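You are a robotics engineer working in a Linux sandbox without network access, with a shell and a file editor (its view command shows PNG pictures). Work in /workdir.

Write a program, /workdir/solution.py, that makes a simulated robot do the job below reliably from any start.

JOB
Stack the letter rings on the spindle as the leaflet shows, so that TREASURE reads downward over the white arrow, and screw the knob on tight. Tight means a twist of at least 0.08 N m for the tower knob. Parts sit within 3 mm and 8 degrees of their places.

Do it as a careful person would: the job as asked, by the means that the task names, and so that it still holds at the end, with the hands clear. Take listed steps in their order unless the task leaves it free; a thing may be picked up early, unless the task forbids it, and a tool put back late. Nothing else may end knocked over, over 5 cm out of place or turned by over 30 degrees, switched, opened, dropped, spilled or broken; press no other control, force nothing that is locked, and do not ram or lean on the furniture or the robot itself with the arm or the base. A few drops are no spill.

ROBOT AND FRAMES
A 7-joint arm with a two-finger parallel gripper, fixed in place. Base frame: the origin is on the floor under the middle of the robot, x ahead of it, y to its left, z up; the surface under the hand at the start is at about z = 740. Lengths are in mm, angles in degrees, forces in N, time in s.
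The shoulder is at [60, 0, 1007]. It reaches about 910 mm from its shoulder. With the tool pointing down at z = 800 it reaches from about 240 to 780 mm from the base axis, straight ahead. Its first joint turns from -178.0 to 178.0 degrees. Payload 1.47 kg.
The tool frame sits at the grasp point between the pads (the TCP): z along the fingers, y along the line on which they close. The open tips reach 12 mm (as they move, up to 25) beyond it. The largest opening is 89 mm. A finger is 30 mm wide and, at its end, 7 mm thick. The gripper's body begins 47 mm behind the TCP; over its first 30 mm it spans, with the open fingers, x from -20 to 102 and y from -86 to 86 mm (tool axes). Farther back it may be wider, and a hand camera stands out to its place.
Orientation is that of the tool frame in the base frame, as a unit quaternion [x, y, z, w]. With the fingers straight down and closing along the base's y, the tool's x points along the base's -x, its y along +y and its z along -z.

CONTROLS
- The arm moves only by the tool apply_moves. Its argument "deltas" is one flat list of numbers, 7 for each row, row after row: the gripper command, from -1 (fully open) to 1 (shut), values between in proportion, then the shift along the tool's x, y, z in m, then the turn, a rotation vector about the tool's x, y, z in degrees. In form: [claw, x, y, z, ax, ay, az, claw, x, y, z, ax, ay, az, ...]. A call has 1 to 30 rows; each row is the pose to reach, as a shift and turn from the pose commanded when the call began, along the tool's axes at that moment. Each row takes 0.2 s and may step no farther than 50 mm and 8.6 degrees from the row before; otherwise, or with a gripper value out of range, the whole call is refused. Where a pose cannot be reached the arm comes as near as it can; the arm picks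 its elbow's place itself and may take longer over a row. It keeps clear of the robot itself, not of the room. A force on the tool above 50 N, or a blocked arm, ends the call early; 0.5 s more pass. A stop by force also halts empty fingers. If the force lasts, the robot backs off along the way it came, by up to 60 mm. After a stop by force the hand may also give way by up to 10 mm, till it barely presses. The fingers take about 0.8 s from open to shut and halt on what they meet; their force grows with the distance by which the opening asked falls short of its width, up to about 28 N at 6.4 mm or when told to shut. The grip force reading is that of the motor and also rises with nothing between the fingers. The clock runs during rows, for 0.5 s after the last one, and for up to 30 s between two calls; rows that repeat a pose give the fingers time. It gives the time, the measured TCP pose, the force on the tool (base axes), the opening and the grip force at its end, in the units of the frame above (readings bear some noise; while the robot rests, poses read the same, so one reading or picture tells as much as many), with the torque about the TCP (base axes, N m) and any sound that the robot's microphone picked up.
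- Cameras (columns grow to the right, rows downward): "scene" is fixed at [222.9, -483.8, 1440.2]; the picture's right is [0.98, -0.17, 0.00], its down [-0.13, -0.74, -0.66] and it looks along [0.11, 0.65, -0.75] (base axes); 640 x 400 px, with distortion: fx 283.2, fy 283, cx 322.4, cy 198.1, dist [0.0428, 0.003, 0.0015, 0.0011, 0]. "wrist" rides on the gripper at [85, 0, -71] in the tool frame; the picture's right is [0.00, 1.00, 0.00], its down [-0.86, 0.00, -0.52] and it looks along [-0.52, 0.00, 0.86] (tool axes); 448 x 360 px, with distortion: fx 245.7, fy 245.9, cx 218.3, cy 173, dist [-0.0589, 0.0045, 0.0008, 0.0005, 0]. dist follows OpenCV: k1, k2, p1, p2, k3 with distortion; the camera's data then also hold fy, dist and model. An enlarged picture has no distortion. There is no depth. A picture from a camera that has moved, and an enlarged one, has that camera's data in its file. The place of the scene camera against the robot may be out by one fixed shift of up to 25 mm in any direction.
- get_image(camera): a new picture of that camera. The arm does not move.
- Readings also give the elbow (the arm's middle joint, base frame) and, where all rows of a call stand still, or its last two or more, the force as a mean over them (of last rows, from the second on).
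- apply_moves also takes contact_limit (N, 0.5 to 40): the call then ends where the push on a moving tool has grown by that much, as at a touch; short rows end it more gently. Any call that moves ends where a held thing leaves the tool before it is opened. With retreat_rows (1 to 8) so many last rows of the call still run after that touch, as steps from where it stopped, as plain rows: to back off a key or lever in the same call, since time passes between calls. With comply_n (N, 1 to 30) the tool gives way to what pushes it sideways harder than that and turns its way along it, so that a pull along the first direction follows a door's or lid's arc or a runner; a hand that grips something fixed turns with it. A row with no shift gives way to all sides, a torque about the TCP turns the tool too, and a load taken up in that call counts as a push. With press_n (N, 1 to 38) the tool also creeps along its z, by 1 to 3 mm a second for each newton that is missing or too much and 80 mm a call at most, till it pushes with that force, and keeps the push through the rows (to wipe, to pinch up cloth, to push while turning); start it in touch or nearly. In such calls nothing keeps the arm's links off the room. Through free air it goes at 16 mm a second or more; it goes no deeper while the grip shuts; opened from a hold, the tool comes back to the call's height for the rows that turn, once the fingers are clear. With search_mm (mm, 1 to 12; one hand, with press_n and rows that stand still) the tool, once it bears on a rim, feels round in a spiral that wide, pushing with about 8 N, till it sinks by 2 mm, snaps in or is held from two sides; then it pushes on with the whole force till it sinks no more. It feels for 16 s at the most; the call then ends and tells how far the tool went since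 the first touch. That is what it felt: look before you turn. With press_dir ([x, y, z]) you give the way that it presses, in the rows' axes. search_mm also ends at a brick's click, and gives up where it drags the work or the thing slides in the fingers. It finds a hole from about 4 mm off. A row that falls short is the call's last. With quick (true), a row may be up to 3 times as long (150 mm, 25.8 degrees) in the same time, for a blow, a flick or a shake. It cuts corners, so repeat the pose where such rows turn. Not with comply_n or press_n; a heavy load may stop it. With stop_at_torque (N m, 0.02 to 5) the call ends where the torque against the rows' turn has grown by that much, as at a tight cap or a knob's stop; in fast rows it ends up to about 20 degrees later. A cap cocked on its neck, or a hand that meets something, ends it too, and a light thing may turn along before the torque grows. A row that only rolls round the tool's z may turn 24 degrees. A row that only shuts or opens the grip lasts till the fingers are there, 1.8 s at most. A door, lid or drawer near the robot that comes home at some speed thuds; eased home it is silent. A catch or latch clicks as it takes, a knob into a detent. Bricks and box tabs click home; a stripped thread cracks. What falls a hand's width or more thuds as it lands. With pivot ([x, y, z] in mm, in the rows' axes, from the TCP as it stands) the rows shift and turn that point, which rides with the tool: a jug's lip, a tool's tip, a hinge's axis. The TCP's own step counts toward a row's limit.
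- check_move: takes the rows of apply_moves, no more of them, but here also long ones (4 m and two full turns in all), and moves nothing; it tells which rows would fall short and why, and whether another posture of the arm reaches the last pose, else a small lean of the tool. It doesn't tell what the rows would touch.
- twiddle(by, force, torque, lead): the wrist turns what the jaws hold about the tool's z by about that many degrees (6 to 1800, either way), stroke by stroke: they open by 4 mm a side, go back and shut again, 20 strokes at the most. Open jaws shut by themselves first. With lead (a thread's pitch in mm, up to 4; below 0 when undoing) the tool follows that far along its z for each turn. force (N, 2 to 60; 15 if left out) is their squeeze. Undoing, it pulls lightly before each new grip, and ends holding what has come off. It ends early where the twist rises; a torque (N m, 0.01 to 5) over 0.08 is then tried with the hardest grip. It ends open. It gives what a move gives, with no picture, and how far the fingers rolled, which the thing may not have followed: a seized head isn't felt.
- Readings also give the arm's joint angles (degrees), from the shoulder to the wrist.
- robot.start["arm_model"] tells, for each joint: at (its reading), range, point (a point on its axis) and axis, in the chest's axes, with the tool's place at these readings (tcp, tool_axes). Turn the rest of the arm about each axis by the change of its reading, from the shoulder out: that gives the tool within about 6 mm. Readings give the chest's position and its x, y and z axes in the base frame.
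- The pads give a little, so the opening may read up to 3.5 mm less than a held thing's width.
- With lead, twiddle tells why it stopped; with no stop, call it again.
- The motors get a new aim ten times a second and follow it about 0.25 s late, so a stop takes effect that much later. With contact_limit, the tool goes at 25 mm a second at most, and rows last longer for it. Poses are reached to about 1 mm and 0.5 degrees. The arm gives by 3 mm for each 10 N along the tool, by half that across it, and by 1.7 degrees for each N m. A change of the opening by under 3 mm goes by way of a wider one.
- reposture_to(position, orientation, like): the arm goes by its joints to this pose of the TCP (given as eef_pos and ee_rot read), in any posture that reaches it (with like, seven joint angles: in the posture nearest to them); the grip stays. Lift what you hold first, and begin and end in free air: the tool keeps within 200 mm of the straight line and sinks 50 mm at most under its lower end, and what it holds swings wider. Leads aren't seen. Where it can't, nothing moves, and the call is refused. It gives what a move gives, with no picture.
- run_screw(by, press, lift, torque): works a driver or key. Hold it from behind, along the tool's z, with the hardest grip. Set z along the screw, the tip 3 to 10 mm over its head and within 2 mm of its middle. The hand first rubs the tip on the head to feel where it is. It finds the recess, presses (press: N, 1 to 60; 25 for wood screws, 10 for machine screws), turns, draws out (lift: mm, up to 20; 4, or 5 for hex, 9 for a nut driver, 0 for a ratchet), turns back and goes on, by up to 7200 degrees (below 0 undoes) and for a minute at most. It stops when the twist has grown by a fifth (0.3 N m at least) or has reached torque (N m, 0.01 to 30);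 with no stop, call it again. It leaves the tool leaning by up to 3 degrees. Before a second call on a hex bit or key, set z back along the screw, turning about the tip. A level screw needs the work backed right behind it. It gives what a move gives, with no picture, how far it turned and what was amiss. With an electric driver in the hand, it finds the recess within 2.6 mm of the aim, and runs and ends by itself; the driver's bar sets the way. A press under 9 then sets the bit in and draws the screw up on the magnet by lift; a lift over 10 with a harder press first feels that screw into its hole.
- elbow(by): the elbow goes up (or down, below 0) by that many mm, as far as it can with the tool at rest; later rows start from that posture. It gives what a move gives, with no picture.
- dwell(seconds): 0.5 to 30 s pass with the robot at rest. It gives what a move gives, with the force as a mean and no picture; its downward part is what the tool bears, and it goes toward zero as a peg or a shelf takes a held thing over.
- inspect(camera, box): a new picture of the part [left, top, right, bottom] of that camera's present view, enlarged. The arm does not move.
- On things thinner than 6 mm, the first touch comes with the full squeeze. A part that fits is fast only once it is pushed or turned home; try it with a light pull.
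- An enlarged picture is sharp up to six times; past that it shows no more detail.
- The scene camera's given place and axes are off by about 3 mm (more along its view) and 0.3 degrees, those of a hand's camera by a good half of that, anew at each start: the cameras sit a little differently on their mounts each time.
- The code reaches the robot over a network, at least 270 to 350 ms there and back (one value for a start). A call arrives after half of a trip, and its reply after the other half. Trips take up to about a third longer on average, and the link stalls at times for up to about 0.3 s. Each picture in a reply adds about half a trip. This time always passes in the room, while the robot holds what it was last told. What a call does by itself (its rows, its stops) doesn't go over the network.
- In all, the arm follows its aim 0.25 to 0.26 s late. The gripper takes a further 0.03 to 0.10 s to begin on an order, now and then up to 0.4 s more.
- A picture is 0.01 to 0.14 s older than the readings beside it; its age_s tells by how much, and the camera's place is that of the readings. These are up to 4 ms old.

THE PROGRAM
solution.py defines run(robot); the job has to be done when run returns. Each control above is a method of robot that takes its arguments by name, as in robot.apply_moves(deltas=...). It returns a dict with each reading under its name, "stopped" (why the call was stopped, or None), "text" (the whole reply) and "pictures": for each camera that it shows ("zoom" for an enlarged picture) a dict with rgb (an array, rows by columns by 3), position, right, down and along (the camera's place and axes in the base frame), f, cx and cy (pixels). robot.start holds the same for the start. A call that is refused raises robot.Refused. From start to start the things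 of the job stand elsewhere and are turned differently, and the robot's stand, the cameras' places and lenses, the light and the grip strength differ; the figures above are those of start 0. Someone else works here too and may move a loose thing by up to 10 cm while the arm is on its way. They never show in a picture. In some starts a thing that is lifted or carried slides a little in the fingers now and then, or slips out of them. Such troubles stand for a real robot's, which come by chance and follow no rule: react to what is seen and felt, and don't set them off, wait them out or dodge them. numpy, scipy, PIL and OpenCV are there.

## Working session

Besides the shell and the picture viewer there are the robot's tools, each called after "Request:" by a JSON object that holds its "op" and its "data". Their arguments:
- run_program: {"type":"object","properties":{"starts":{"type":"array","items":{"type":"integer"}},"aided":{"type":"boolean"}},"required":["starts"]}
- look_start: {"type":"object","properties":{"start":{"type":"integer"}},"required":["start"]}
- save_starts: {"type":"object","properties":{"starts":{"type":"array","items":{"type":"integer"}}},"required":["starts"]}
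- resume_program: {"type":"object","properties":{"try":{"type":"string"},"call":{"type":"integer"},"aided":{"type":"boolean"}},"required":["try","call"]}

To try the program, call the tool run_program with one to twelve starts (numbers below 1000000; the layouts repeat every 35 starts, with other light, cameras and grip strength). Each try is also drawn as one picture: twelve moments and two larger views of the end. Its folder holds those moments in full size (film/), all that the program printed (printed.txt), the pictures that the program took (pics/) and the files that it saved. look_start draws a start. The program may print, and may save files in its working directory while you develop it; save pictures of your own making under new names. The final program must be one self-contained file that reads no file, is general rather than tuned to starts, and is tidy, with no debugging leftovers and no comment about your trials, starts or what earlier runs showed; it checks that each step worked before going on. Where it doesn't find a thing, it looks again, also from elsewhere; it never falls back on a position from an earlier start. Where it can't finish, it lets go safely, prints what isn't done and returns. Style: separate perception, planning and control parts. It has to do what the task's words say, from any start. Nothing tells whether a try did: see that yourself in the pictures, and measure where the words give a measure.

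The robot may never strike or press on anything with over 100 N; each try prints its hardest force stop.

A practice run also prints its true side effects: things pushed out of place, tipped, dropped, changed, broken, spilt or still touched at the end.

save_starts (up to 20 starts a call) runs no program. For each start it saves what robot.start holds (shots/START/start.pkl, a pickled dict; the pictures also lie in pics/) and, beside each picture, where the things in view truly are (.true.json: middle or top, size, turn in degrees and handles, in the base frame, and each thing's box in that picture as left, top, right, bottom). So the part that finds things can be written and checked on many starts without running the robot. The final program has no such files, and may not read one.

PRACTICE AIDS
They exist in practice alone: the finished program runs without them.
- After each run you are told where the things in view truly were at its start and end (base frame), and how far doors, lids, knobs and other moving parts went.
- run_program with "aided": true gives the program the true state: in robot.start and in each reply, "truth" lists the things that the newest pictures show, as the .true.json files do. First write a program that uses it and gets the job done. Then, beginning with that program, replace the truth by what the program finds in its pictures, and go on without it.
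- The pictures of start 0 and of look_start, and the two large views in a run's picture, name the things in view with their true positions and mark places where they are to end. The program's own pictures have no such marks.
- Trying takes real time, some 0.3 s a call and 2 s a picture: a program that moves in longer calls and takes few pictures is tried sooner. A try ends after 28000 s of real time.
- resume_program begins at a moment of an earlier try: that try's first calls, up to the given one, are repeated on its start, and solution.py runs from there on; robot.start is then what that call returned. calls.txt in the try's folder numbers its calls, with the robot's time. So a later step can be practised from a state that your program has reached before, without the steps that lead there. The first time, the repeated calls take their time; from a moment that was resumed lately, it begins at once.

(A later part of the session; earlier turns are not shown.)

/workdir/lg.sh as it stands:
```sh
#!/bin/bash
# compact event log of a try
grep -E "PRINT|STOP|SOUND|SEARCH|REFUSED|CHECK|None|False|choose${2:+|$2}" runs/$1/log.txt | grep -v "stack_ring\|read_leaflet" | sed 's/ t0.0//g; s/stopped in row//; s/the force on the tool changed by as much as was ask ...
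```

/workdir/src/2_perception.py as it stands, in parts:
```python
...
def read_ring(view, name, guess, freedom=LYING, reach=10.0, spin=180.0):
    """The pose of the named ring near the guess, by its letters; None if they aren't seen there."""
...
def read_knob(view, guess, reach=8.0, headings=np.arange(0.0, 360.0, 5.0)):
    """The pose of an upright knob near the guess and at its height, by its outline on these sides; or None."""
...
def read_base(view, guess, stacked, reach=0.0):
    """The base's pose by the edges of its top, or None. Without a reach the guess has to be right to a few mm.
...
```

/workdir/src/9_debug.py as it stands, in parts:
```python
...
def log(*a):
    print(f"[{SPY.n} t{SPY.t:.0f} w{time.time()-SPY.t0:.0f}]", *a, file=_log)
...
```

Request:
{"op": "run_program", "data": {"starts": [19,5,10,12,14,16,17,18,20,21,22,23], "aided": true}}

```text
start 19: the program ran to its end; ended at 902 s after 480 calls; force stops 0; side effects: none; picture: runs/025_start19/film.png
truly, at the start (base frame, mm): letter ring middle [683.0, 436.0, 746.0], turned 49.0 degrees; letter ring middle [678.0, 524.0, 746.0], turned 67.0 degrees; letter ring middle [481.0, -19.0, 746.0], turned -142.0 degrees; letter ring middle [330.0, 438.0, 746.0], turned 117.0 degrees; letter ring middle [560.0, 407.0, 746.0], turned -60.0 degrees; letter ring middle [390.0, 261.0, 746.0], turned -115.0 degrees; letter ring middle [459.0, 118.0, 746.0], turned 89.0 degrees; letter ring middle [460.0, 470.0, 746.0], turned 161.0 degrees; tower knob middle [602.0, 106.0, 749.0], turned 135.0 degrees; type block middle [480.0, -149.0, 756.0], turned -86.0 degrees; code tower base middle [595.0, 300.0, 811.0], turned -90.0 degrees; type block middle [536.0, -149.0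, 756.0], turned -90.0 degrees; type block middle [480.0, -202.0, 756.0], turned -86.0 degrees; type block middle [592.0, -149.0, 756.0], turned -88.0 degrees; type block middle [536.0, -202.0, 756.0], turned -89.0 degrees
truly, at the end (base frame, mm): letter ring middle [595.0, 301.0, 772.0], turned -89.0 degrees; letter ring middle [595.0, 300.0, 785.0], turned -89.0 degrees; letter ring middle [595.0, 301.0, 798.0], turned -89.0 degrees; letter ring middle [595.0, 301.0, 811.0], turned -89.0 degrees; letter ring middle [595.0, 301.0, 824.0], turned -89.0 degrees; letter ring middle [595.0, 301.0, 837.0], turned -89.0 degrees; letter ring middle [595.0, 301.0, 850.0], turned -89.0 degrees; letter ring middle [595.0, 301.0, 863.0], turned -89.0 degrees; tower knob middle [595.0, 300.0, 881.0], turned -71.0 degrees; code tower base middle [595.0, 300.0, 811.0], turned -90.0 degrees
Done: TREASURE stands over the arrow and the knob is tight.

start 5: the program ran to its end; ended at 888 s after 513 calls; force stops 0; side effects: none; picture: runs/025_start5/film.png
truly, at the start (base frame, mm): letter ring middle [673.0, -275.0, 746.0], turned 104.0 degrees; letter ring middle [609.0, 93.0, 746.0], turned -128.0 degrees; letter ring middle [720.0, -74.0, 746.0], turned -54.0 degrees; letter ring middle [486.0, 87.0, 746.0], turned -67.0 degrees; letter ring middle [461.0, -55.0, 746.0], turned -166.0 degrees; letter ring middle [526.0, -337.0, 746.0], turned 179.0 degrees; letter ring middle [457.0, -206.0, 746.0], turned 169.0 degrees; letter ring middle [699.0, 21.0, 746.0], turned 13.0 degrees; tower knob middle [722.0, 119.0, 749.0], turned -13.0 degrees; code tower base middle [595.0, -100.0, 811.0], turned -90.0 degrees
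truly, at the end (base frame, mm): letter ring middle [596.0, -103.0, 772.0], turned -98.0 degrees; letter ring middle [595.0, -103.0, 785.0], turned -98.0 degrees; letter ring middle [596.0, -102.0, 798.0], turned -98.0 degrees; letter ring middle [596.0, -102.0, 811.0], turned -98.0 degrees; letter ring middle [595.0, -103.0, 824.0], turned -98.0 degrees; letter ring middle [596.0, -102.0, 837.0], turned -98.0 degrees; letter ring middle [596.0, -102.0, 850.0], turned -98.0 degrees; letter ring middle [595.0, -103.0, 863.0], turned -98.0 degrees; tower knob middle [595.0, -103.0, 881.0], turned 78.0 degrees; code tower base middle [595.0, -103.0, 811.0], turned -98.0 degrees; leaflet middle [869.0, -100.0, 873.0], turned -90.0 degrees
Done: TREASURE stands over the arrow and the knob is tight.

start 10: the program ran to its end; ended at 1204 s after 651 calls; force stops 0; side effects: none; picture: runs/025_start10/film.png
truly, at the start (base frame, mm): letter ring middle [695.0, 225.0, 746.0], turned 172.0 degrees; letter ring middle [471.0, 352.0, 746.0], turned -171.0 degrees; letter ring middle [335.0, 159.0, 746.0], turned 136.0 degrees; letter ring middle [352.0, 428.0, 746.0], turned -143.0 degrees; letter ring middle [392.0, 240.0, 746.0], turned -161.0 degrees; letter ring middle [621.0, 103.0, 746.0], turned -71.0 degrees; letter ring middle [454.0, 122.0, 746.0], turned -15.0 degrees; letter ring middle [549.0, 359.0, 746.0], turned -134.0 degrees; tower knob middle [670.0, 383.0, 749.0], turned -1.0 degrees; type block middle [480.0, -199.0, 756.0], turned -86.0 degrees; type block middle [536.0, -199.0, 756.0], turned -90.0 degrees; type block middle [592.0, -199.0, 756.0], turned -88.0 degrees; type block middle [480.0, -252.0, 756.0], turned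 -86.0 degrees; type block middle [536.0, -252.0, 756.0], turned -89.0 degrees; type block middle [592.0, -252.0, 756.0], turned -98.0 degrees; type block middle [480.0, -305.0, 756.0], turned -93.0 degrees
truly, at the end (base frame, mm): letter ring middle [594.0, 251.0, 772.0], turned -89.0 degrees; letter ring middle [594.0, 251.0, 785.0], turned -89.0 degrees; letter ring middle [594.0, 251.0, 798.0], turned -89.0 degrees; letter ring middle [594.0, 251.0, 811.0], turned -89.0 degrees; letter ring middle [594.0, 251.0, 824.0], turned -89.0 degrees; letter ring middle [594.0, 251.0, 837.0], turned -89.0 degrees; letter ring middle [594.0, 251.0, 850.0], turned -89.0 degrees; letter ring middle [594.0, 252.0, 863.0], turned -89.0 degrees; tower knob middle [594.0, 251.0, 881.0], turned 92.0 degrees; code tower base middle [594.0, 251.0, 811.0], turned -89.0 degrees
Done: TREASURE stands over the arrow and the knob is tight.

start 12: the program ran to its end; ended at 973 s after 545 calls; force stops 0; side effects: none; picture: runs/025_start12/film.png
truly, at the start (base frame, mm): letter ring middle [644.0, -209.0, 746.0], turned -158.0 degrees; letter ring middle [698.0, -82.0, 746.0], turned 35.0 degrees; letter ring middle [666.0, -368.0, 746.0], turned -159.0 degrees; letter ring middle [404.0, -172.0, 746.0], turned -26.0 degrees; letter ring middle [573.0, 54.0, 746.0], turned -85.0 degrees; letter ring middle [564.0, -299.0, 746.0], turned -87.0 degrees; letter ring middle [488.0, -206.0, 746.0], turned -135.0 degrees; letter ring middle [687.0, 31.0, 746.0], turned -47.0 degrees; tower knob middle [749.0, 125.0, 749.0], turned 70.0 degrees; code tower base middle [595.0, -100.0, 811.0], turned -90.0 degrees; leaflet middle [872.0, -151.0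, 873.0], turned -87.0 degrees
truly, at the end (base frame, mm): letter ring middle [595.0, -100.0, 772.0], turned -89.0 degrees; letter ring middle [595.0, -100.0, 785.0], turned -89.0 degrees; letter ring middle [595.0, -100.0, 798.0], turned -89.0 degrees; letter ring middle [595.0, -100.0, 811.0], turned -89.0 degrees; letter ring middle [595.0, -100.0, 824.0], turned -89.0 degrees; letter ring middle [595.0, -100.0, 837.0], turned -89.0 degrees; letter ring middle [595.0, -100.0, 850.0], turned -89.0 degrees; letter ring middle [595.0, -100.0, 863.0], turned -89.0 degrees; tower knob middle [595.0, -100.0, 881.0], turned -129.0 degrees; code tower base middle [595.0, -100.0, 811.0], turned -90.0 degrees; leaflet middle [872.0, -151.0, 873.0], turned -87.0 degrees
Done: TREASURE stands over the arrow and the knob is tight.

start 14: the program ran to its end; ended at 821 s after 470 calls; force stops 0; side effects: none; picture: runs/025_start14/film.png
truly, at the start (base frame, mm): letter ring middle [421.0, 205.0, 746.0], turned -113.0 degrees; letter ring middle [454.0, 354.0, 746.0], turned 172.0 degrees; letter ring middle [714.0, 38.0, 746.0], turned 36.0 degrees; letter ring middle [650.0, 124.0, 746.0], turned -172.0 degrees; letter ring middle [351.0, 123.0, 746.0], turned -79.0 degrees; letter ring middle [566.0, 101.0, 746.0], turned -116.0 degrees; letter ring middle [639.0, 350.0, 746.0], turned 90.0 degrees; letter ring middle [549.0, 362.0, 746.0], turned -35.0 degrees; tower knob middle [612.0, -12.0, 749.0], turned -74.0 degrees; type block middle [480.0, -199.0, 756.0], turned -86.0 degrees; type block middle [536.0, -199.0, 756.0], turned -90.0 degrees; type block middle [480.0, -252.0, 756.0], turned -86.0 degrees; type block middle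 [536.0, -252.0, 756.0], turned -89.0 degrees; type block middle [592.0, -199.0, 756.0], turned -88.0 degrees
truly, at the end (base frame, mm): letter ring middle [595.0, 250.0, 772.0], turned -90.0 degrees; letter ring middle [595.0, 250.0, 785.0], turned -92.0 degrees; letter ring middle [595.0, 250.0, 798.0], turned -90.0 degrees; letter ring middle [595.0, 250.0, 811.0], turned -90.0 degrees; letter ring middle [595.0, 250.0, 824.0], turned -90.0 degrees; letter ring middle [595.0, 250.0, 837.0], turned -90.0 degrees; letter ring middle [595.0, 250.0, 850.0], turned -90.0 degrees; letter ring middle [595.0, 250.0, 863.0], turned -90.0 degrees; tower knob middle [595.0, 250.0, 881.0], turned 91.0 degrees; code tower base middle [595.0, 250.0, 811.0], turned -90.0 degrees
Done: TREASURE stands over the arrow and the knob is tight.

start 16: the program ran to its end; ended at 825 s after 484 calls; force stops 0; side effects: none; picture: runs/025_start16/film.png
truly, at the start (base frame, mm): letter ring middle [487.0, 0.0, 746.0], turned -46.0 degrees; letter ring middle [748.0, 97.0, 746.0], turned -59.0 degrees; letter ring middle [663.0, -229.0, 746.0], turned -100.0 degrees; letter ring middle [582.0, 70.0, 746.0], turned 146.0 degrees; letter ring middle [651.0, 211.0, 746.0], turned 56.0 degrees; letter ring middle [527.0, -200.0, 746.0], turned -59.0 degrees; letter ring middle [604.0, -369.0, 746.0], turned -176.0 degrees; letter ring middle [743.0, -148.0, 746.0], turned 14.0 degrees; tower knob middle [664.0, -306.0, 749.0], turned 56.0 degrees; type block middle [530.0, -499.0, 756.0], turned -86.0 degrees; type block middle [530.0, -552.0, 756.0], turned -86.0 degrees; type block middle [586.0, -499.0, 756.0], turned -90.0 degrees; type block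 middle [586.0, -552.0, 756.0], turned -89.0 degrees; type block middle [530.0, -605.0, 756.0], turned -93.0 degrees
truly, at the end (base frame, mm): letter ring middle [645.0, -50.0, 772.0], turned -89.0 degrees; letter ring middle [645.0, -50.0, 785.0], turned -90.0 degrees; letter ring middle [645.0, -50.0, 798.0], turned -90.0 degrees; letter ring middle [645.0, -50.0, 811.0], turned -90.0 degrees; letter ring middle [645.0, -50.0, 824.0], turned -90.0 degrees; letter ring middle [645.0, -50.0, 837.0], turned -90.0 degrees; letter ring middle [646.0, -50.0, 850.0], turned -90.0 degrees; letter ring middle [645.0, -51.0, 863.0], turned -90.0 degrees; tower knob middle [645.0, -50.0, 881.0], turned -154.0 degrees; code tower base middle [645.0, -50.0, 811.0], turned -90.0 degrees
Done: TREASURE stands over the arrow and the knob is tight.

start 17: the program ran to its end; ended at 970 s after 538 calls; force stops 0; side effects: none; picture: runs/025_start17/film.png
truly, at the start (base frame, mm): letter ring middle [604.0, -326.0, 746.0], turned 160.0 degrees; letter ring middle [462.0, -109.0, 746.0], turned 169.0 degrees; letter ring middle [616.0, -411.0, 746.0], turned 118.0 degrees; letter ring middle [485.0, 65.0, 746.0], turned -176.0 degrees; letter ring middle [616.0, 64.0, 746.0], turned 54.0 degrees; letter ring middle [484.0, -215.0, 746.0], turned -131.0 degrees; letter ring middle [432.0, -526.0, 746.0], turned -2.0 degrees; letter ring middle [535.0, -73.0, 746.0], turned 167.0 degrees; tower knob middle [481.0, -432.0, 749.0], turned -4.0 degrees
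truly, at the end (base frame, mm): letter ring middle [594.0, -203.0, 772.0], turned -96.0 degrees; letter ring middle [595.0, -203.0, 785.0], turned -96.0 degrees; letter ring middle [595.0, -203.0, 798.0], turned -96.0 degrees; letter ring middle [595.0, -203.0, 811.0], turned -96.0 degrees; letter ring middle [595.0, -203.0, 824.0], turned -96.0 degrees; letter ring middle [595.0, -204.0, 837.0], turned -96.0 degrees; letter ring middle [595.0, -203.0, 850.0], turned -96.0 degrees; letter ring middle [595.0, -203.0, 863.0], turned -95.0 degrees; tower knob middle [595.0, -203.0, 881.0], turned 159.0 degrees; code tower base middle [595.0, -203.0, 811.0], turned -96.0 degrees
Done: TREASURE stands over the arrow and the knob is tight.

start 18: the program ran to its end; ended at 809 s after 429 calls; force stops 0; side effects: none; picture: runs/025_start18/film.png
truly, at the start (base frame, mm): letter ring middle [470.0, 326.0, 746.0], turned 157.0 degrees; letter ring middle [512.0, 453.0, 746.0], turned 101.0 degrees; letter ring middle [768.0, 25.0, 746.0], turned 59.0 degrees; letter ring middle [516.0, 583.0, 746.0], turned -111.0 degrees; letter ring middle [630.0, 410.0, 746.0], turned 116.0 degrees; letter ring middle [494.0, 153.0, 746.0], turned -58.0 degrees; letter ring middle [656.0, 71.0, 746.0], turned 80.0 degrees; letter ring middle [707.0, 389.0, 746.0], turned -10.0 degrees; tower knob middle [583.0, 111.0, 749.0], turned 161.0 degrees; code tower base middle [595.0, 300.0, 811.0], turned -90.0 degrees
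truly, at the end (base frame, mm): letter ring middle [593.0, 299.0, 772.0], turned -88.0 degrees; letter ring middle [593.0, 299.0, 785.0], turned -88.0 degrees; letter ring middle [593.0, 299.0, 798.0], turned -88.0 degrees; letter ring middle [593.0, 299.0, 811.0], turned -88.0 degrees; letter ring middle [593.0, 299.0, 824.0], turned -88.0 degrees; letter ring middle [594.0, 299.0, 837.0], turned -88.0 degrees; letter ring middle [593.0, 299.0, 850.0], turned -88.0 degrees; letter ring middle [593.0, 299.0, 863.0], turned -88.0 degrees; tower knob middle [593.0, 299.0, 881.0], turned -42.0 degrees; code tower base middle [593.0, 299.0, 811.0], turned -88.0 degrees
Done: TREASURE stands over the arrow and the knob is tight.

start 20: the program ran to its end; ended at 838 s after 478 calls; force stops 0; side effects: none; picture: runs/025_start20/film.png
truly, at the start (base frame, mm): letter ring middle [660.0, 176.0, 746.0], turned -117.0 degrees; letter ring middle [708.0, 452.0, 746.0], turned 138.0 degrees; letter ring middle [564.0, 151.0, 746.0], turned 172.0 degrees; letter ring middle [518.0, 621.0, 746.0], turned -96.0 degrees; letter ring middle [416.0, 375.0, 746.0], turned -128.0 degrees; letter ring middle [377.0, 197.0, 746.0], turned 53.0 degrees; letter ring middle [451.0, 109.0, 746.0], turned -121.0 degrees; letter ring middle [568.0, 404.0, 746.0], turned -120.0 degrees; tower knob middle [655.0, 64.0, 749.0], turned 88.0 degrees; code tower base middle [595.0, 300.0, 811.0], turned -90.0 degrees
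truly, at the end (base frame, mm): letter ring middle [595.0, 299.0, 772.0], turned -92.0 degrees; letter ring middle [595.0, 299.0, 785.0], turned -91.0 degrees; letter ring middle [595.0, 299.0, 798.0], turned -91.0 degrees; letter ring middle [595.0, 299.0, 811.0], turned -91.0 degrees; letter ring middle [595.0, 299.0, 824.0], turned -91.0 degrees; letter ring middle [595.0, 299.0, 837.0], turned -91.0 degrees; letter ring middle [595.0, 299.0, 850.0], turned -91.0 degrees; letter ring middle [595.0, 299.0, 863.0], turned -91.0 degrees; tower knob middle [595.0, 299.0, 881.0], turned -112.0 degrees; code tower base middle [595.0, 299.0, 811.0], turned -91.0 degrees
Done: TREASURE stands over the arrow and the knob is tight.

start 21: the program ran to its end; ended at 935 s after 517 calls; force stops 0; side effects: none; picture: runs/025_start21/film.png
truly, at the start (base frame, mm): letter ring middle [565.0, -80.0, 746.0], turned -144.0 degrees; letter ring middle [512.0, 231.0, 746.0], turned -131.0 degrees; letter ring middle [628.0, 80.0, 746.0], turned -64.0 degrees; letter ring middle [535.0, 150.0, 746.0], turned 155.0 degrees; letter ring middle [609.0, 398.0, 746.0], turned 83.0 degrees; letter ring middle [768.0, 30.0, 746.0], turned 178.0 degrees; letter ring middle [718.0, 394.0, 746.0], turned 74.0 degrees; letter ring middle [517.0, 450.0, 746.0], turned 80.0 degrees; tower knob middle [762.0, 100.0, 749.0], turned 156.0 degrees; type block middle [530.0, -249.0, 756.0], turned -86.0 degrees; type block middle [530.0, -302.0, 756.0], turned -86.0 degrees; type block middle [530.0, -355.0, 756.0], turned -93.0 degrees; type block middle [586.0, -249.0, 756.0], turned -90.0 degrees; type block middle [586.0, -302.0, 756.0], turned -89.0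 degrees; type block middle [586.0, -355.0, 756.0], turned -98.0 degrees; type block middle [642.0, -249.0, 756.0], turned -88.0 degrees
truly, at the end (base frame, mm): letter ring middle [644.0, 199.0, 772.0], turned -91.0 degrees; letter ring middle [644.0, 199.0, 785.0], turned -91.0 degrees; letter ring middle [644.0, 199.0, 798.0], turned -92.0 degrees; letter ring middle [644.0, 199.0, 811.0], turned -92.0 degrees; letter ring middle [644.0, 199.0, 824.0], turned -92.0 degrees; letter ring middle [644.0, 199.0, 837.0], turned -92.0 degrees; letter ring middle [644.0, 199.0, 850.0], turned -92.0 degrees; letter ring middle [644.0, 199.0, 863.0], turned -92.0 degrees; tower knob middle [644.0, 199.0, 881.0], turned -88.0 degrees; code tower base middle [644.0, 199.0, 811.0], turned -92.0 degrees
Done: TREASURE stands over the arrow and the knob is tight.

start 22: the program ran to its end; ended at 850 s after 476 calls; force stops 0; side effects: none; picture: runs/025_start22/film.png
truly, at the start (base frame, mm): letter ring middle [378.0, 80.0, 746.0], turned -140.0 degrees; letter ring middle [484.0, 354.0, 746.0], turned 145.0 degrees; letter ring middle [468.0, 166.0, 746.0], turned -174.0 degrees; letter ring middle [579.0, 454.0, 746.0], turned -12.0 degrees; letter ring middle [672.0, 448.0, 746.0], turned -64.0 degrees; letter ring middle [600.0, 357.0, 746.0], turned -141.0 degrees; letter ring middle [698.0, -109.0, 746.0], turned -74.0 degrees; letter ring middle [666.0, 87.0, 746.0], turned 17.0 degrees; tower knob middle [485.0, 56.0, 749.0], turned 28.0 degrees; code tower base middle [595.0, 200.0, 811.0], turned -90.0 degrees; type block middle [480.0, -249.0, 756.0], turned -86.0 degrees; type block middle [536.0, -249.0, 756.0],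 turned -90.0 degrees; type block middle [592.0, -249.0, 756.0], turned -88.0 degrees; type block middle [480.0, -302.0, 756.0], turned -86.0 degrees; type block middle [536.0, -302.0, 756.0], turned -89.0 degrees; type block middle [592.0, -302.0, 756.0], turned -98.0 degrees
truly, at the end (base frame, mm): letter ring middle [594.0, 198.0, 772.0], turned -95.0 degrees; letter ring middle [594.0, 198.0, 785.0], turned -95.0 degrees; letter ring middle [594.0, 198.0, 798.0], turned -95.0 degrees; letter ring middle [594.0, 198.0, 811.0], turned -95.0 degrees; letter ring middle [594.0, 198.0, 824.0], turned -95.0 degrees; letter ring middle [594.0, 198.0, 837.0], turned -95.0 degrees; letter ring middle [594.0, 198.0, 850.0], turned -95.0 degrees; letter ring middle [594.0, 198.0, 863.0], turned -95.0 degrees; tower knob middle [594.0, 198.0, 881.0], turned 169.0 degrees; code tower base middle [594.0, 198.0, 811.0], turned -95.0 degrees
Done: TREASURE stands over the arrow and the knob is tight.

start 23: the program ran to its end; ended at 903 s after 498 calls; force stops 0; side effects: none; picture: runs/025_start23/film.png
truly, at the start (base frame, mm): letter ring middle [400.0, 209.0, 746.0], turned 148.0 degrees; letter ring middle [704.0, 449.0, 746.0], turned 78.0 degrees; letter ring middle [475.0, 90.0, 746.0], turned 117.0 degrees; letter ring middle [408.0, 490.0, 746.0], turned -140.0 degrees; letter ring middle [515.0, 512.0, 746.0], turned -125.0 degrees; letter ring middle [596.0, 174.0, 746.0], turned 7.0 degrees; letter ring middle [432.0, 403.0, 746.0], turned 156.0 degrees; letter ring middle [505.0, 645.0, 746.0], turned -139.0 degrees; tower knob middle [470.0, 292.0, 749.0], turned -60.0 degrees
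truly, at the end (base frame, mm): letter ring middle [595.0, 350.0, 772.0], turned -90.0 degrees; letter ring middle [596.0, 350.0, 785.0], turned -90.0 degrees; letter ring middle [595.0, 349.0, 798.0], turned -90.0 degrees; letter ring middle [596.0, 350.0, 811.0], turned -90.0 degrees; letter ring middle [596.0, 350.0, 824.0], turned -90.0 degrees; letter ring middle [596.0, 349.0, 837.0], turned -90.0 degrees; letter ring middle [596.0, 350.0, 850.0], turned -90.0 degrees; letter ring middle [595.0, 350.0, 863.0], turned -91.0 degrees; tower knob middle [595.0, 350.0, 881.0], turned 128.0 degrees; code tower base middle [595.0, 350.0, 811.0], turned -91.0 degrees
Done: TREASURE stands over the arrow and the knob is tight.
```

```bash
cd /workdir; cat > sm.sh <<'EOF'
#!/bin/bash
# setbacks and tightening of the tries of a run
for d in runs/$1_start*; do s=${d#runs/}; echo "== $s: $(grep torque_after $d/log.txt | sed -E "s/.*torque_after [0-9]+ (-?[0-9.]+).*'tower knob', [0-9.]+, (-?[0-9]+).*'code tower b', [0-9.]+, (-?[0-9]+).*/\1:\2:\3/; s/.*torque_after [0-9]+ (-?[0-9.]+) screwed.*/\1/; s/0\.([0-9][0-9])[0-9]/.\1/" | tr '\n' ' ')"
W=125 ./lg.sh $s "read_fallen.*t[1-9][0-9]" | grep -v "choose\|resists.*True\|SEARCH\|: F\|read_ring.*None\|read_base.*False\|roll \|STOP.*torque\|it sank\|Done\|holds -> False\|!!.*held thing\|not where it was\|read_knob.*None"; done
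EOF
chmod +x sm.sh; ./sm.sh 025
```

```text
== 025_start10: .01:107:-89 .02:105:-89 .04:103:-89 .03:102:-89 .04:100:-89 .00:99:-89 -.06:100:-89 -.06:100:-89 -.00:99:-89 -.02:97:-89 .00:96:-89 .07:94:-89 .11:93:-89 .14:92:-89 .32:92:-89 
[100 t199] !! stack the purple ring: the ring has tilted in the fingers
[103 t205] REFUSED reposture_to it found no way there; nothing moved
[107 t215] PRINT Setback while clearing the hand: the arm fell short of its aim
[109 t218] PRINT Setback while clearing the hand: the arm fell short of its aim
[110 t220] SOUND heard thud
[376 t721] !! stack the blue ring: the ring doesn't show in the hand
== 025_start12: .03:-114:-90 .01:-116:-90 .05:-117:-90 .05:-119:-90 .03:-121:-90 .04:-123:-90 .02:-123:-90 -.08:-122:-90 -.00:-123:-90 .00:-124:-90 -.02:-126:-90 .02:-127:-90 .12:-129:-90 .24:-129:-90 
== 025_start14: -.02:106:-90 .05:104:-90 .01:103:-90 .04:101:-90 .07:99:-90 .00:98:-90 .01:97:-90 .01:95:-90 .07:94:-90 .06:92:-90 -.03:91:-90 -.04:91:-90 .25:91:-90 
== 025_start16: .05:-139:-90 .05:-141:-90 .03:-142:-90 .05:-144:-90 .07:-146:-90 .07:-148:-90 .05:-149:-90 .09:-151:-90 .05:-152:-90 .02:-154:-90 .04:-154:-90 -.00:-154:-90 .16:-154:-90 
[232 t410] STOP 19: the held thing left the tool; the commanded pose is [606.4, -98.7, 928.2] [0.3, 0.8, -0.4] [-0.05, 0.04, 
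[232 t410] SOUND heard thud
== 025_start17: .06:173:-96 .05:172:-96 .09:170:-96 .04:168:-96 .06:166:-96 .08:165:-96 .07:163:-96 .07:161:-96 .07:159:-96 .10:159:-96 .04:159:-96 -.06:159:-96 .11:159:-96 .15:159:-96 
[128 t238] !! stack the teal ring: the ring has tilted in the fingers
[295 t558] find_shaft -> False 
== 025_start18: .05:-30:-88 .07:-31:-88 .08:-33:-88 .08:-35:-88 .11:-37:-88 .10:-39:-88 .13:-41:-88 .15:-43:-88 
== 025_start19: .09:-58:-90 .09:-60:-90 .12:-62:-90 .13:-64:-90 .12:-66:-90 .13:-68:-90 .13:-70:-90 .28:-71:-90 
== 025_start20: .00:-96:-91 -.00:-98:-91 .03:-99:-91 -.02:-101:-91 -.00:-102:-91 -.00:-104:-91 .00:-105:-91 -.06:-105:-91 -.00:-106:-91 .01:-107:-91 -.00:-109:-91 .00:-110:-91 .09:-112:-91 .23:-112:-91 
== 025_start21: -.02:-72:-92 -.00:-74:-92 -.01:-75:-92 .04:-77:-92 .07:-79:-92 .07:-80:-92 .09:-82:-92 .10:-84:-92 .09:-86:-92 .10:-88:-92 .38:-88:-92 
== 025_start22: .01:-176:-95 .01:-178:-95 .04:-179:-95 .02:179:-95 .01:177:-95 -.00:176:-95 -.07:177:-95 -.00:177:-95 .01:175:-95 .00:174:-95 .01:172:-95 .02:170:-95 .07:169:-95 .18:169:-95 
== 025_start23: .01:143:-91 .04:141:-91 .04:140:-91 .06:138:-91 .03:136:-91 .02:135:-91 .00:134:-91 .00:132:-91 -.12:132:-91 .00:132:-91 .03:131:-91 .03:130:-91 -.00:128:-91 .18:128:-91 
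== 025_start5: .05:92:-98 .04:90:-98 .05:89:-98 .03:87:-98 .02:86:-98 .04:84:-98 .06:82:-98 .03:82:-98 -.07:82:-98 .04:82:-98 -.00:81:-98 .03:79:-98 .01:78:-98 .20:78:-98 
[217 t393] STOP 17: the held thing left the tool; the commanded pose is [550.1, -186.2, 928.0] [-1.1, 0.3, -0.6] [-0.04, 0.01
```

```bash
cd /workdir && for s in 5 17 22; do echo "== $s"; grep -E "read_base" runs/025_start$s/log.txt | sed -E 's/^\[([0-9]+).*\[\(\[(.*), 811.0\], (.*)\)\]/\1:\2:\3/' | tr -d ' ' | tr '\n' ' ' | sed 's/\.0//g'; echo; grep -E "roll|STOP|press|wrench|resists|knob_in" runs/025_start$s/log.txt | sed -n '/knob_in_hand/,$p' | grep -v "roll -\|roll 2 \|roll 280.000 -> (280" | cut -c1-175 | grep -v wrench | head -9; done; awk -F'[[ ]' '$2>=84 && $2<=135' runs/025_start10/log.txt | cut -c1-165
```

```text
== 5
10:595,-100:-180 34:595,-100:-180 51:595,-100:-180 64:595,-100:-180 93:595,-100:-180 125:595,-100:-180 140:595,-100:-180 174:595,-100:-180 203:595,-100:-180 222:595,-100:-180 255:595,-100:-180 286:595,-100:-180 318:595,-100:-180 381:595,-100:-180 
[356 t631 w793] knob_in_hand -> 0.181 
[361 t639 w805] STOP stopped in row 3: the force on the tool changed by as much as was aske [595.1, -100.5, 906.9] [0.1, 0.4, 0.9] [0.05, -0.03, 0.01] 29.3
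[362 t641 w816] press {} [ 595.1 -100.5  888.4] -> [ 595.1 -100.5  888.3] [-0.7, -0.1, 3.9]
[376 t664 w971] resists_pull 0.133 -> True 
[411 t761 w1338] STOP stopped in row 22: the torque grew by the amount asked; the commanded  [595.5, -103.5, 899.9] [0.5, 0.2, -0.4] [-0.03, 0.06, -0.04] 30.0
[411 t761 w1338] roll 280.000 -> (189.739, stopped in row 22: the torque grew by the amount asked; the commanded pose is now the measured one) 
== 17
9:595,-200:-180 41:595,-200:-180 57:595,-200:-180 70:595,-200:-180 107:595,-200:-180 138:595,-200:-180 172:595,-200:-180 205:595,-200:-180 239:595,-200:-180 273:595,-200:-180 308:595,-200:-180 343:595,-200:-180 406:595,-200:-180 
[378 t701 w897] knob_in_hand -> 1.432 
[383 t709 w910] STOP stopped in row 3: the force on the tool changed by as much as was aske [595.3, -200.7, 906.7] [-0.4, -0.4, 0.9] [0.02, 0.0, 0.01] 28.8
[384 t711 w922] press {} [ 595.3 -200.7  888.2] -> [ 595.4 -200.7  888.2] [-2.1, 0.4, 3.2]
[401 t739 w1086] resists_pull 0.133 -> True 
[436 t838 w1408] STOP stopped in row 22: the torque grew by the amount asked; the commanded  [594.9, -204.0, 900.2] [0.1, 0.1, 0.1] [0.02, 0.03, -0.09] 30.0
[436 t838 w1408] roll 280.000 -> (188.361, stopped in row 22: the torque grew by the amount asked; the commanded pose is now the measured one) 
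== 22
7:595,200:-180 35:595,200:-180 51:595,200:-180 65:595,200:-180 99:595,200:-180 132:595,200:-180 165:595,200:-180 198:595,200:-180 231:595,200:-180 260:595,200:-180 290:595,200:-180 344:595,200:-180 
[322 t590 w777] knob_in_hand -> 0.216 
[327 t598 w791] STOP stopped in row 3: the force on the tool changed by as much as was aske [595.3, 199.6, 906.6] [-0.2, 0.1, 1.1] [0.01, -0.06, -0.01] 29.1
[328 t600 w802] press {} [595.3 199.6 888.1] -> [595.3 199.6 888.1] [-1.9, -1.2, 3.9]
[339 t620 w944] resists_pull -0.367 -> True 
[374 t718 w1367] STOP stopped in row 22: the torque grew by the amount asked; the commanded  [593.3, 198.4, 899.9] [-1.1, -1.9, -0.6] [-0.03, 0.01, -0.07] 29.5
[374 t718 w1367] roll 280.000 -> (190.780, stopped in row 22: the torque grew by the amount asked; the commanded pose is now the measured one) 
[85 t173 w259] read_ring purple -> P[294.9 354.7 746.5] h138.2 t0.0 TRUE [295.0, 354.0, 746.0] h139 t0
[90 t183 w267] read_ring purple -> P[295.3 354.6 746.5] h138.2 t0.0 TRUE [295.0, 354.0, 746.0] h139 t0
[93 t190 w271] holds -> True 
[93 t190 w271] take purple -> True 
[96 t195 w277] read_base -> (P[595.6 250.5 765. ] h179.9 t0.0, True) [([595.0, 250.0, 811.0], -180.0)]
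[100 t199 w285] read_ring purple -> P[594.8 249.4 898.4] h178.9 t8.5 TRUE [594.0, 249.0, 899.0] h-180 t9
[100 t199 w285] PRINT Setback while trying to stack the purple ring: the ring has tilted in the fingers
[101 t203 w287] holds -> True 
[103 t205 w290] REFUSED reposture_to it found no way there; nothing moved
[104 t207 w292] POSTURE elbow [-139.8, -23.5, 142.7, 76.2, -135.5, -56.0, 128.5] chest axes: [[1.0, 0.0, 0.0], [0.0, 1.0, 0.0], [0.0, 0.0, 1.
[107 t215 w301] PRINT Setback while clearing the hand: the arm fell short of its aim
[107 t215 w301] holds -> True 
[109 t218 w304] PRINT Setback while clearing the hand: the arm fell short of its aim
[110 t220 w306] SOUND heard thud
[113 t232 w314] POSTURE reposture_to [47.7, -5.7, 7.3, 104.9, 0.7, 80.7, -0.3] chest axes: [[1.0, 0.0, 0.0], [0.0, 1.0, 0.0], [0.0, 0.0, 1.
[117 t238 w321] read_base -> (P[595.7 250.1 765. ] h179.9 t0.0, True) [([595.0, 250.0, 811.0], -180.0)]
[118 t238 w323] read_ring purple -> None 
[118 t238 w323] read_ring purple -> None 
[118 t238 w324] read_ring purple -> None 
[118 t238 w325] read_ring purple -> None 
[118 t238 w325] read_ring purple -> None 
[118 t238 w326] read_ring purple -> None 
[118 t238 w326] read_ring purple -> None 
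[118 t238 w327] read_ring purple -> None 
[118 t238 w327] read_ring purple -> None 
[118 t238 w328] read_ring purple -> None 
[118 t238 w328] read_ring purple -> None 
[121 t250 w339] read_ring purple -> P[306.1 352.7 746.5] h137.1 t0.0 TRUE [306.0, 352.0, 746.0] h137 t0
[121 t250 w341] choose -> (S[306.1 352.7 746.5] s-83 l40, S[595.7 250.1 771.5] s-10 l40) 
[125 t258 w347] read_ring purple -> P[306.3 352.7 746.5] h137.1 t0.0 TRUE [306.0, 352.0, 746.0] h137 t0
[130 t268 w355] read_ring purple -> P[306.3 352.7 746.5] h137.1 t0.0 TRUE [306.0, 352.0, 746.0] h137 t0
[133 t275 w359] holds -> True 
[133 t275 w359] take purple -> True 
```

```bash
cd /workdir; ls; wc -l src/*; cat build.sh; cat src/1_things.py
```

```text
build.sh
dev
exp.sh
lg.sh
mon.sh
pics
runs
shots
sm.sh
solution.py
src
src_old1
start0
  157 src/1_things.py
  485 src/2_perception.py
  470 src/3_planning.py
  149 src/4_control.py
  604 src/5_job.py
   80 src/9_debug.py
 1945 total
#!/bin/bash
cd /workdir
if [ "$1" = final ]; then cat src/[1-5]_*.py > solution.py; else cat src/[1-5]_*.py src/9_debug.py > solution.py; fi
python -c "compile(open('solution.py').read(),'s','exec')"
"""Stack the letter rings of the code tower as its leaflet shows and screw the knob on tight.

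Lengths are in mm, angles in degrees, forces in N and torques in N m. Poses are in the robot's base frame.
The parts of this file: the things of the job, geometry, perception, planning, control, and the job itself.
"""
import functools
import itertools
from dataclasses import dataclass, field, replace

import cv2
import numpy as np
from scipy.ndimage import binary_dilation, binary_erosion, binary_fill_holes, gaussian_filter1d, maximum_filter
from scipy.optimize import least_squares, linear_sum_assignment, minimize
from scipy.spatial.transform import Rotation

# =====================================================================================================================
# The things of the job
# =====================================================================================================================

WORD = "TREASURE"
KNOB, BASE, LEAFLET = "knob", "base", "leaflet"
TABLE_Z = 740.0

# A ring's frame lies at its middle, with x toward the first of its letters.
# Each ring: its colour, its letters (counter-clockwise from above), and whether they are light (1) or dark (-1).
RINGS = {
    "purple": ((135, 80, 185), "EUWGDHRAMNV", 1),
    "orange": ((250, 140, 60), "RKFHUVMGYDW", -1),
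    "teal": ((60, 165, 160), "UAFHBTRVSGY", 1),
    "red": ((210, 65, 60), "SHANFLTYPMC", 1),
    "green": ((85, 160, 70), "AUJKNECWVGR", 1),
    "pink": ((255, 165, 205), "EBYHSMNJKFP", -1),
    "yellow": ((245, 210, 60), "RKPAEFVNMUD", -1),
    "blue": ((65, 105, 200), "TLSEHDANKCB", 1),
}
RING_RADIUS, RING_HEIGHT = 24.0, 13.0
RING_FLATS = np.arange(15.0, 360.0, 30.0)  # headings, in the ring's frame, at which the jaws lie flat on its rim
LETTER_RADIUS, LETTER_PITCH = 17.65, 360.0 / 11

# The strokes of the printed letters, as x y pairs in tenths of a millimetre (y runs down the letter).
FONT = {
    "A": "-24 31 0 -40 25 30; -14 10 14 10",
    "B": "-21 28 -21 -29 10 -29 21 -19 14 -3 26 15 13 29 -21 28; -20 -2 3 -2",
    "C": "24 -19 11 -30 -8 -29 -23 -13 -22 14 -6 28 11 29 25 17",
    "D": "-21 29 -21 -30 6 -29 23 -15 24 9 14 24 -19 32",
    "E": "22 -29 -18 -29 -18 29 24 28; -18 0 18 0",
    "F": "20 -29 -16 -30 -15 28; -15 3 19 3",
    "G": "22 -20 8 -30 -10 -29 -25 -15 -26 8 -19 22 3 32 25 20 26 4 9 3",
    "H": "-21 -33 -21 29; 22 -33 22 29; -21 -1 22 -2",
    "J": "0 -29 14 -32 14 19 1 31 -12 25 -17 19",
    "K": "-21 -30 -21 29; 22 -31 -19 7; -3 -4 25 31",
    "L": "-15 -34 -15 28 22 28",
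    "M": "-27 27 -27 -28 -20 -27 0 26 23 -32 28 -28 28 27",
    "N": "-22 27 -22 -28 -19 -32 16 26 23 27 22 -29",
    "P": "-18 28 -18 -30 10 -30 23 -19 22 -5 12 3 -17 5",
    "R": "-21 32 -21 -29 11 -29 23 -20 23 -8 11 3 -21 2; 7 3 25 31",
    "S": "20 -22 8 -31 -8 -31 -19 -19 -16 -7 21 4 24 18 11 29 -7 29 -20 20",
    "T": "-22 -28 24 -29; 1 -28 2 33",
    "U": "-22 -33 -21 17 -8 29 7 29 22 17 22 -33",
    "V": "-23 -32 1 36 25 -33",
    "W": "-37 -32 -19 39 1 -37 21 39 39 -33",
    "Y": "-23 -35 1 5 24 -35; 1 2 1 29",
}

# The knob's frame lies at its middle.
KNOB_RADIUS, KNOB_HEIGHT, KNOB_BEVEL = 15.0, 18.0, 0.8
THREAD_LEAD = 1.25

# The base's frame lies at the foot of the spindle, with x toward the arrow. Heights are above that.
BASE_HALF, BASE_HEIGHT = 53.0, 25.0
BASE_RGB = (135, 85, 60)
SPINDLE_RADIUS, SHAFT_TOP, SPINDLE_TOP = 6.0, 103.0, 117.0

# The leaflet's frame lies at the middle of its lower edge, with x to its back.
# Places on it are given as (to the right, up from the table).
LEAFLET_HALF, LEAFLET_HEIGHT, LEAFLET_SLOPE = 210.0, 270.0, 0.51
LEAFLET_BARS = [(-106.0, 50.0 + 22.0 * i) for i in range(len(WORD))]


def size_of(name):
    """The radius and the height of a ring or of the knob."""
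    return (KNOB_RADIUS, KNOB_HEIGHT) if name == KNOB else (RING_RADIUS, RING_HEIGHT)


def half_height(name, pose):
    """How far a ring or the knob reaches above and below its middle in this pose."""
    (radius, height), tilt = size_of(name), np.radians(pose.tilt)
    return radius * np.sin(tilt) + height / 2 * abs(np.cos(tilt))


# =====================================================================================================================
# Geometry
# =====================================================================================================================

UP = np.array([0.0, 0.0, 1.0])


def wrap(angle, period=360.0):
    return (angle + period / 2) % period - period / 2


def toward(heading):
    """Level unit vectors for these headings."""
    angle = np.radians(heading)
    return np.stack([np.cos(angle), np.sin(angle), np.zeros_like(angle)], axis=-1)


def heading_of(vector):
    return float(np.degrees(np.arctan2(vector[1], vector[0])))


def turn(rotation_vector):
    return Rotation.from_rotvec(np.array(rotation_vector, float), degrees=True).as_matrix()


def level_distance(a, b):
    return float(np.hypot(a[0] - b[0], a[1] - b[1]))


class Pose:
    """A frame: its origin p and its axes R. Calling it maps points out of that frame."""

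    def __init__(self, p, R=None):
        self.p = np.array(p, float)
        self.R = np.eye(3) if R is None else np.array(R, float)

    @classmethod
    def level(cls, p, heading=0.0):
        return cls(p, turn(heading * UP))

    def __call__(self, points):
        return np.asarray(points, float) @ self.R.T + self.p

    def __mul__(self, other):
        return Pose(self(other.p), self.R @ other.R)

    def inverse(self):
        return Pose(-self.p @ self.R, self.R.T)

    def moved(self, shift, rotation_vector=(0, 0, 0)):
        """This frame, shifted and turned about its own origin along the outer axes."""
        return Pose(self.p + shift, turn(rotation_vector) @ self.R)

    def step_to(self, other):
        """The shift and the rotation vector that lead to the other frame, along this frame's axes."""
        step = self.inverse() * other
        return step.p, Rotation.from_matrix(step.R).as_rotvec(degrees=True)

    @property
    def heading(self):
        return heading_of(self.R[:, 0])

    @property
    def tilt(self):
        return float(np.degrees(np.arccos(np.clip(self.R[2, 2], -1, 1))))
```

```bash
cd /workdir; cat src/4_control.py
```

```text
# =====================================================================================================================
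# Control
# =====================================================================================================================

class Setback(Exception):
    """A step didn't work, and is to be tried again after a new look."""


class Unfinished(Exception):
    """The job can't be completed."""


class Arm:
    """Moves the hand through stances, and keeps its latest readings."""

    ROWS_A_CALL = 22

    def __init__(self, robot):
        self.robot = robot
        self.reading = robot.start
        self.aim = self.tool
        self.swivel = Stance.of(self.aim, -self.reading["joint angles"][-1]).swivel
        self.width = WIDE_OPEN

    @property
    def tool(self):
        return Pose(self.reading["eef_pos"], Rotation.from_quat(self.reading["ee_rot"]).as_matrix())

    @property
    def stance(self):
        return Stance.of(self.aim, self.swivel)

    @property
    def opening(self):
        return self.reading["opening"]

    @property
    def joints(self):
        return np.array(self.reading["joint angles"])

    def rows(self, steps):
        claw = 1 - 2 * self.width / WIDE_OPEN
        return [float(value) for shift, angles in steps for value in (claw, *np.divide(shift, 1000), *angles)]

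    def send(self, steps, end, **options):
        """One call of rows that leads to the stance end. Tells why it was stopped, if it was."""
        self.reading = self.robot.apply_moves(deltas=self.rows(steps), **options)
        stopped = "the arm leant on something" if "leant on" in self.reading["text"] else self.reading["stopped"]
        if not stopped and self.misses(end):
            self.reading = self.robot.dwell(seconds=1.0)
            stopped = "the arm fell short of its aim" if self.misses(end) else None
        self.aim = self.tool if stopped else end.tool
        self.swivel = Stance.of(self.aim, (self.swivel + end.swivel) / 2 if stopped else end.swivel).swivel
        return stopped

    def misses(self, stance):
        shift, angles = self.tool.step_to(stance.tool)
        return np.linalg.norm(shift) > 6 or np.linalg.norm(angles) > 3

    def rest(self):
        """Let the arm settle, and go on from where it really is."""
        self.reading = self.robot.dwell(seconds=0.5)
        self.aim = self.tool

    def follow(self, stances, rest=2, **options):
        for first in range(0, len(stances), self.ROWS_A_CALL):
            part = stances[first:first + self.ROWS_A_CALL]
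            part += part[-1:] * (rest if part[-1] is stances[-1] else 1)
            stopped = self.send([self.aim.step_to(s.tool) for s in part], part[-1], **options)
            if stopped:
                return stopped
        return None

    def move_along(self, way):
        """Move through free air."""
        stopped = self.follow(way)
        if stopped:
            raise Setback(stopped)

    def move(self, goal, **steps):
        self.move_along(self.stance.way_to(goal, **steps))

    def feel_to(self, stance, force):
        """Move slowly till the stance is reached or something pushes back. Tells whether something did."""
        stopped = self.follow(self.stance.way_to(stance, step=8), rest=1, contact_limit=force)
        if stopped and "force" not in stopped:
            raise Setback(stopped)
        return bool(stopped)

    def press_down(self, force, **options):
        """Creep straight down for a few seconds, pushing no harder than this."""
        down = [float(value) for value in -UP @ self.aim.R]
        self.reading = self.robot.apply_moves(deltas=self.rows([(np.zeros(3), np.zeros(3))] * 5), press_n=force,
                                              press_dir=down, **options)
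        self.aim = self.tool

    def grip(self, width):
        self.width = width
        self.follow([self.stance])

    def roll(self, angle, step, lead=0.0, **options):
        """Turn the upright hand clockwise, following a thread. Tells how far it turned and why it was stopped."""
        start = self.stance
        angles = np.linspace(0, angle, int(np.ceil(abs(angle) / step)) + 1)
        end = Stance(start.point - UP * lead * angle / 360, start.swivel - angle)
        stopped = self.send([([0, 0, lead * a / 360], [0, 0, a]) for a in angles], end, **options)
        return start.swivel - self.swivel, stopped

    def wrench(self, readings):
        """The mean upward force on the tool and the mean torque about the vertical, at rest."""
        values = []
        for _ in range(readings):
            self.reading = self.robot.dwell(seconds=0.5)
            values.append((self.reading["contact_force"][2], self.reading["moment"][2]))
        return np.mean(values, axis=0)

    @property
    def twisted(self):
        """Whether the elbow or the forearm has wandered far round, as they do over many moves."""
        return abs(self.joints[2]) > 60 or abs(self.joints[4]) > 100

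    def reposture(self, stance, joints):
        """Go to a stance by the joints, in about this posture. The hand may swing out on the way."""
        tool = stance.tool
        try:
            self.robot.reposture_to(position=tool.p.tolist(), orientation=Rotation.from_matrix(tool.R).as_quat().tolist(),
                                    like=joints.tolist())
            self.swivel = stance.swivel
        except self.robot.Refused:
            self.robot.elbow(by=300)
        self.rest()


class Eye:
    """The hand's camera."""

    def __init__(self, robot):
        self.robot = robot
        self.mount = NO_CORRECTION

    def view(self):
        return View(self.robot.get_image(camera="wrist")["pictures"]["wrist"], self.mount)

    def close_up(self, view, point, radius):
        """An enlarged picture of what lies round this point of the present view."""
        reply = self.robot.inspect(camera="wrist", box=view.box_round(point, radius))
        return View(reply["pictures"]["zoom"], self.mount, view)
```

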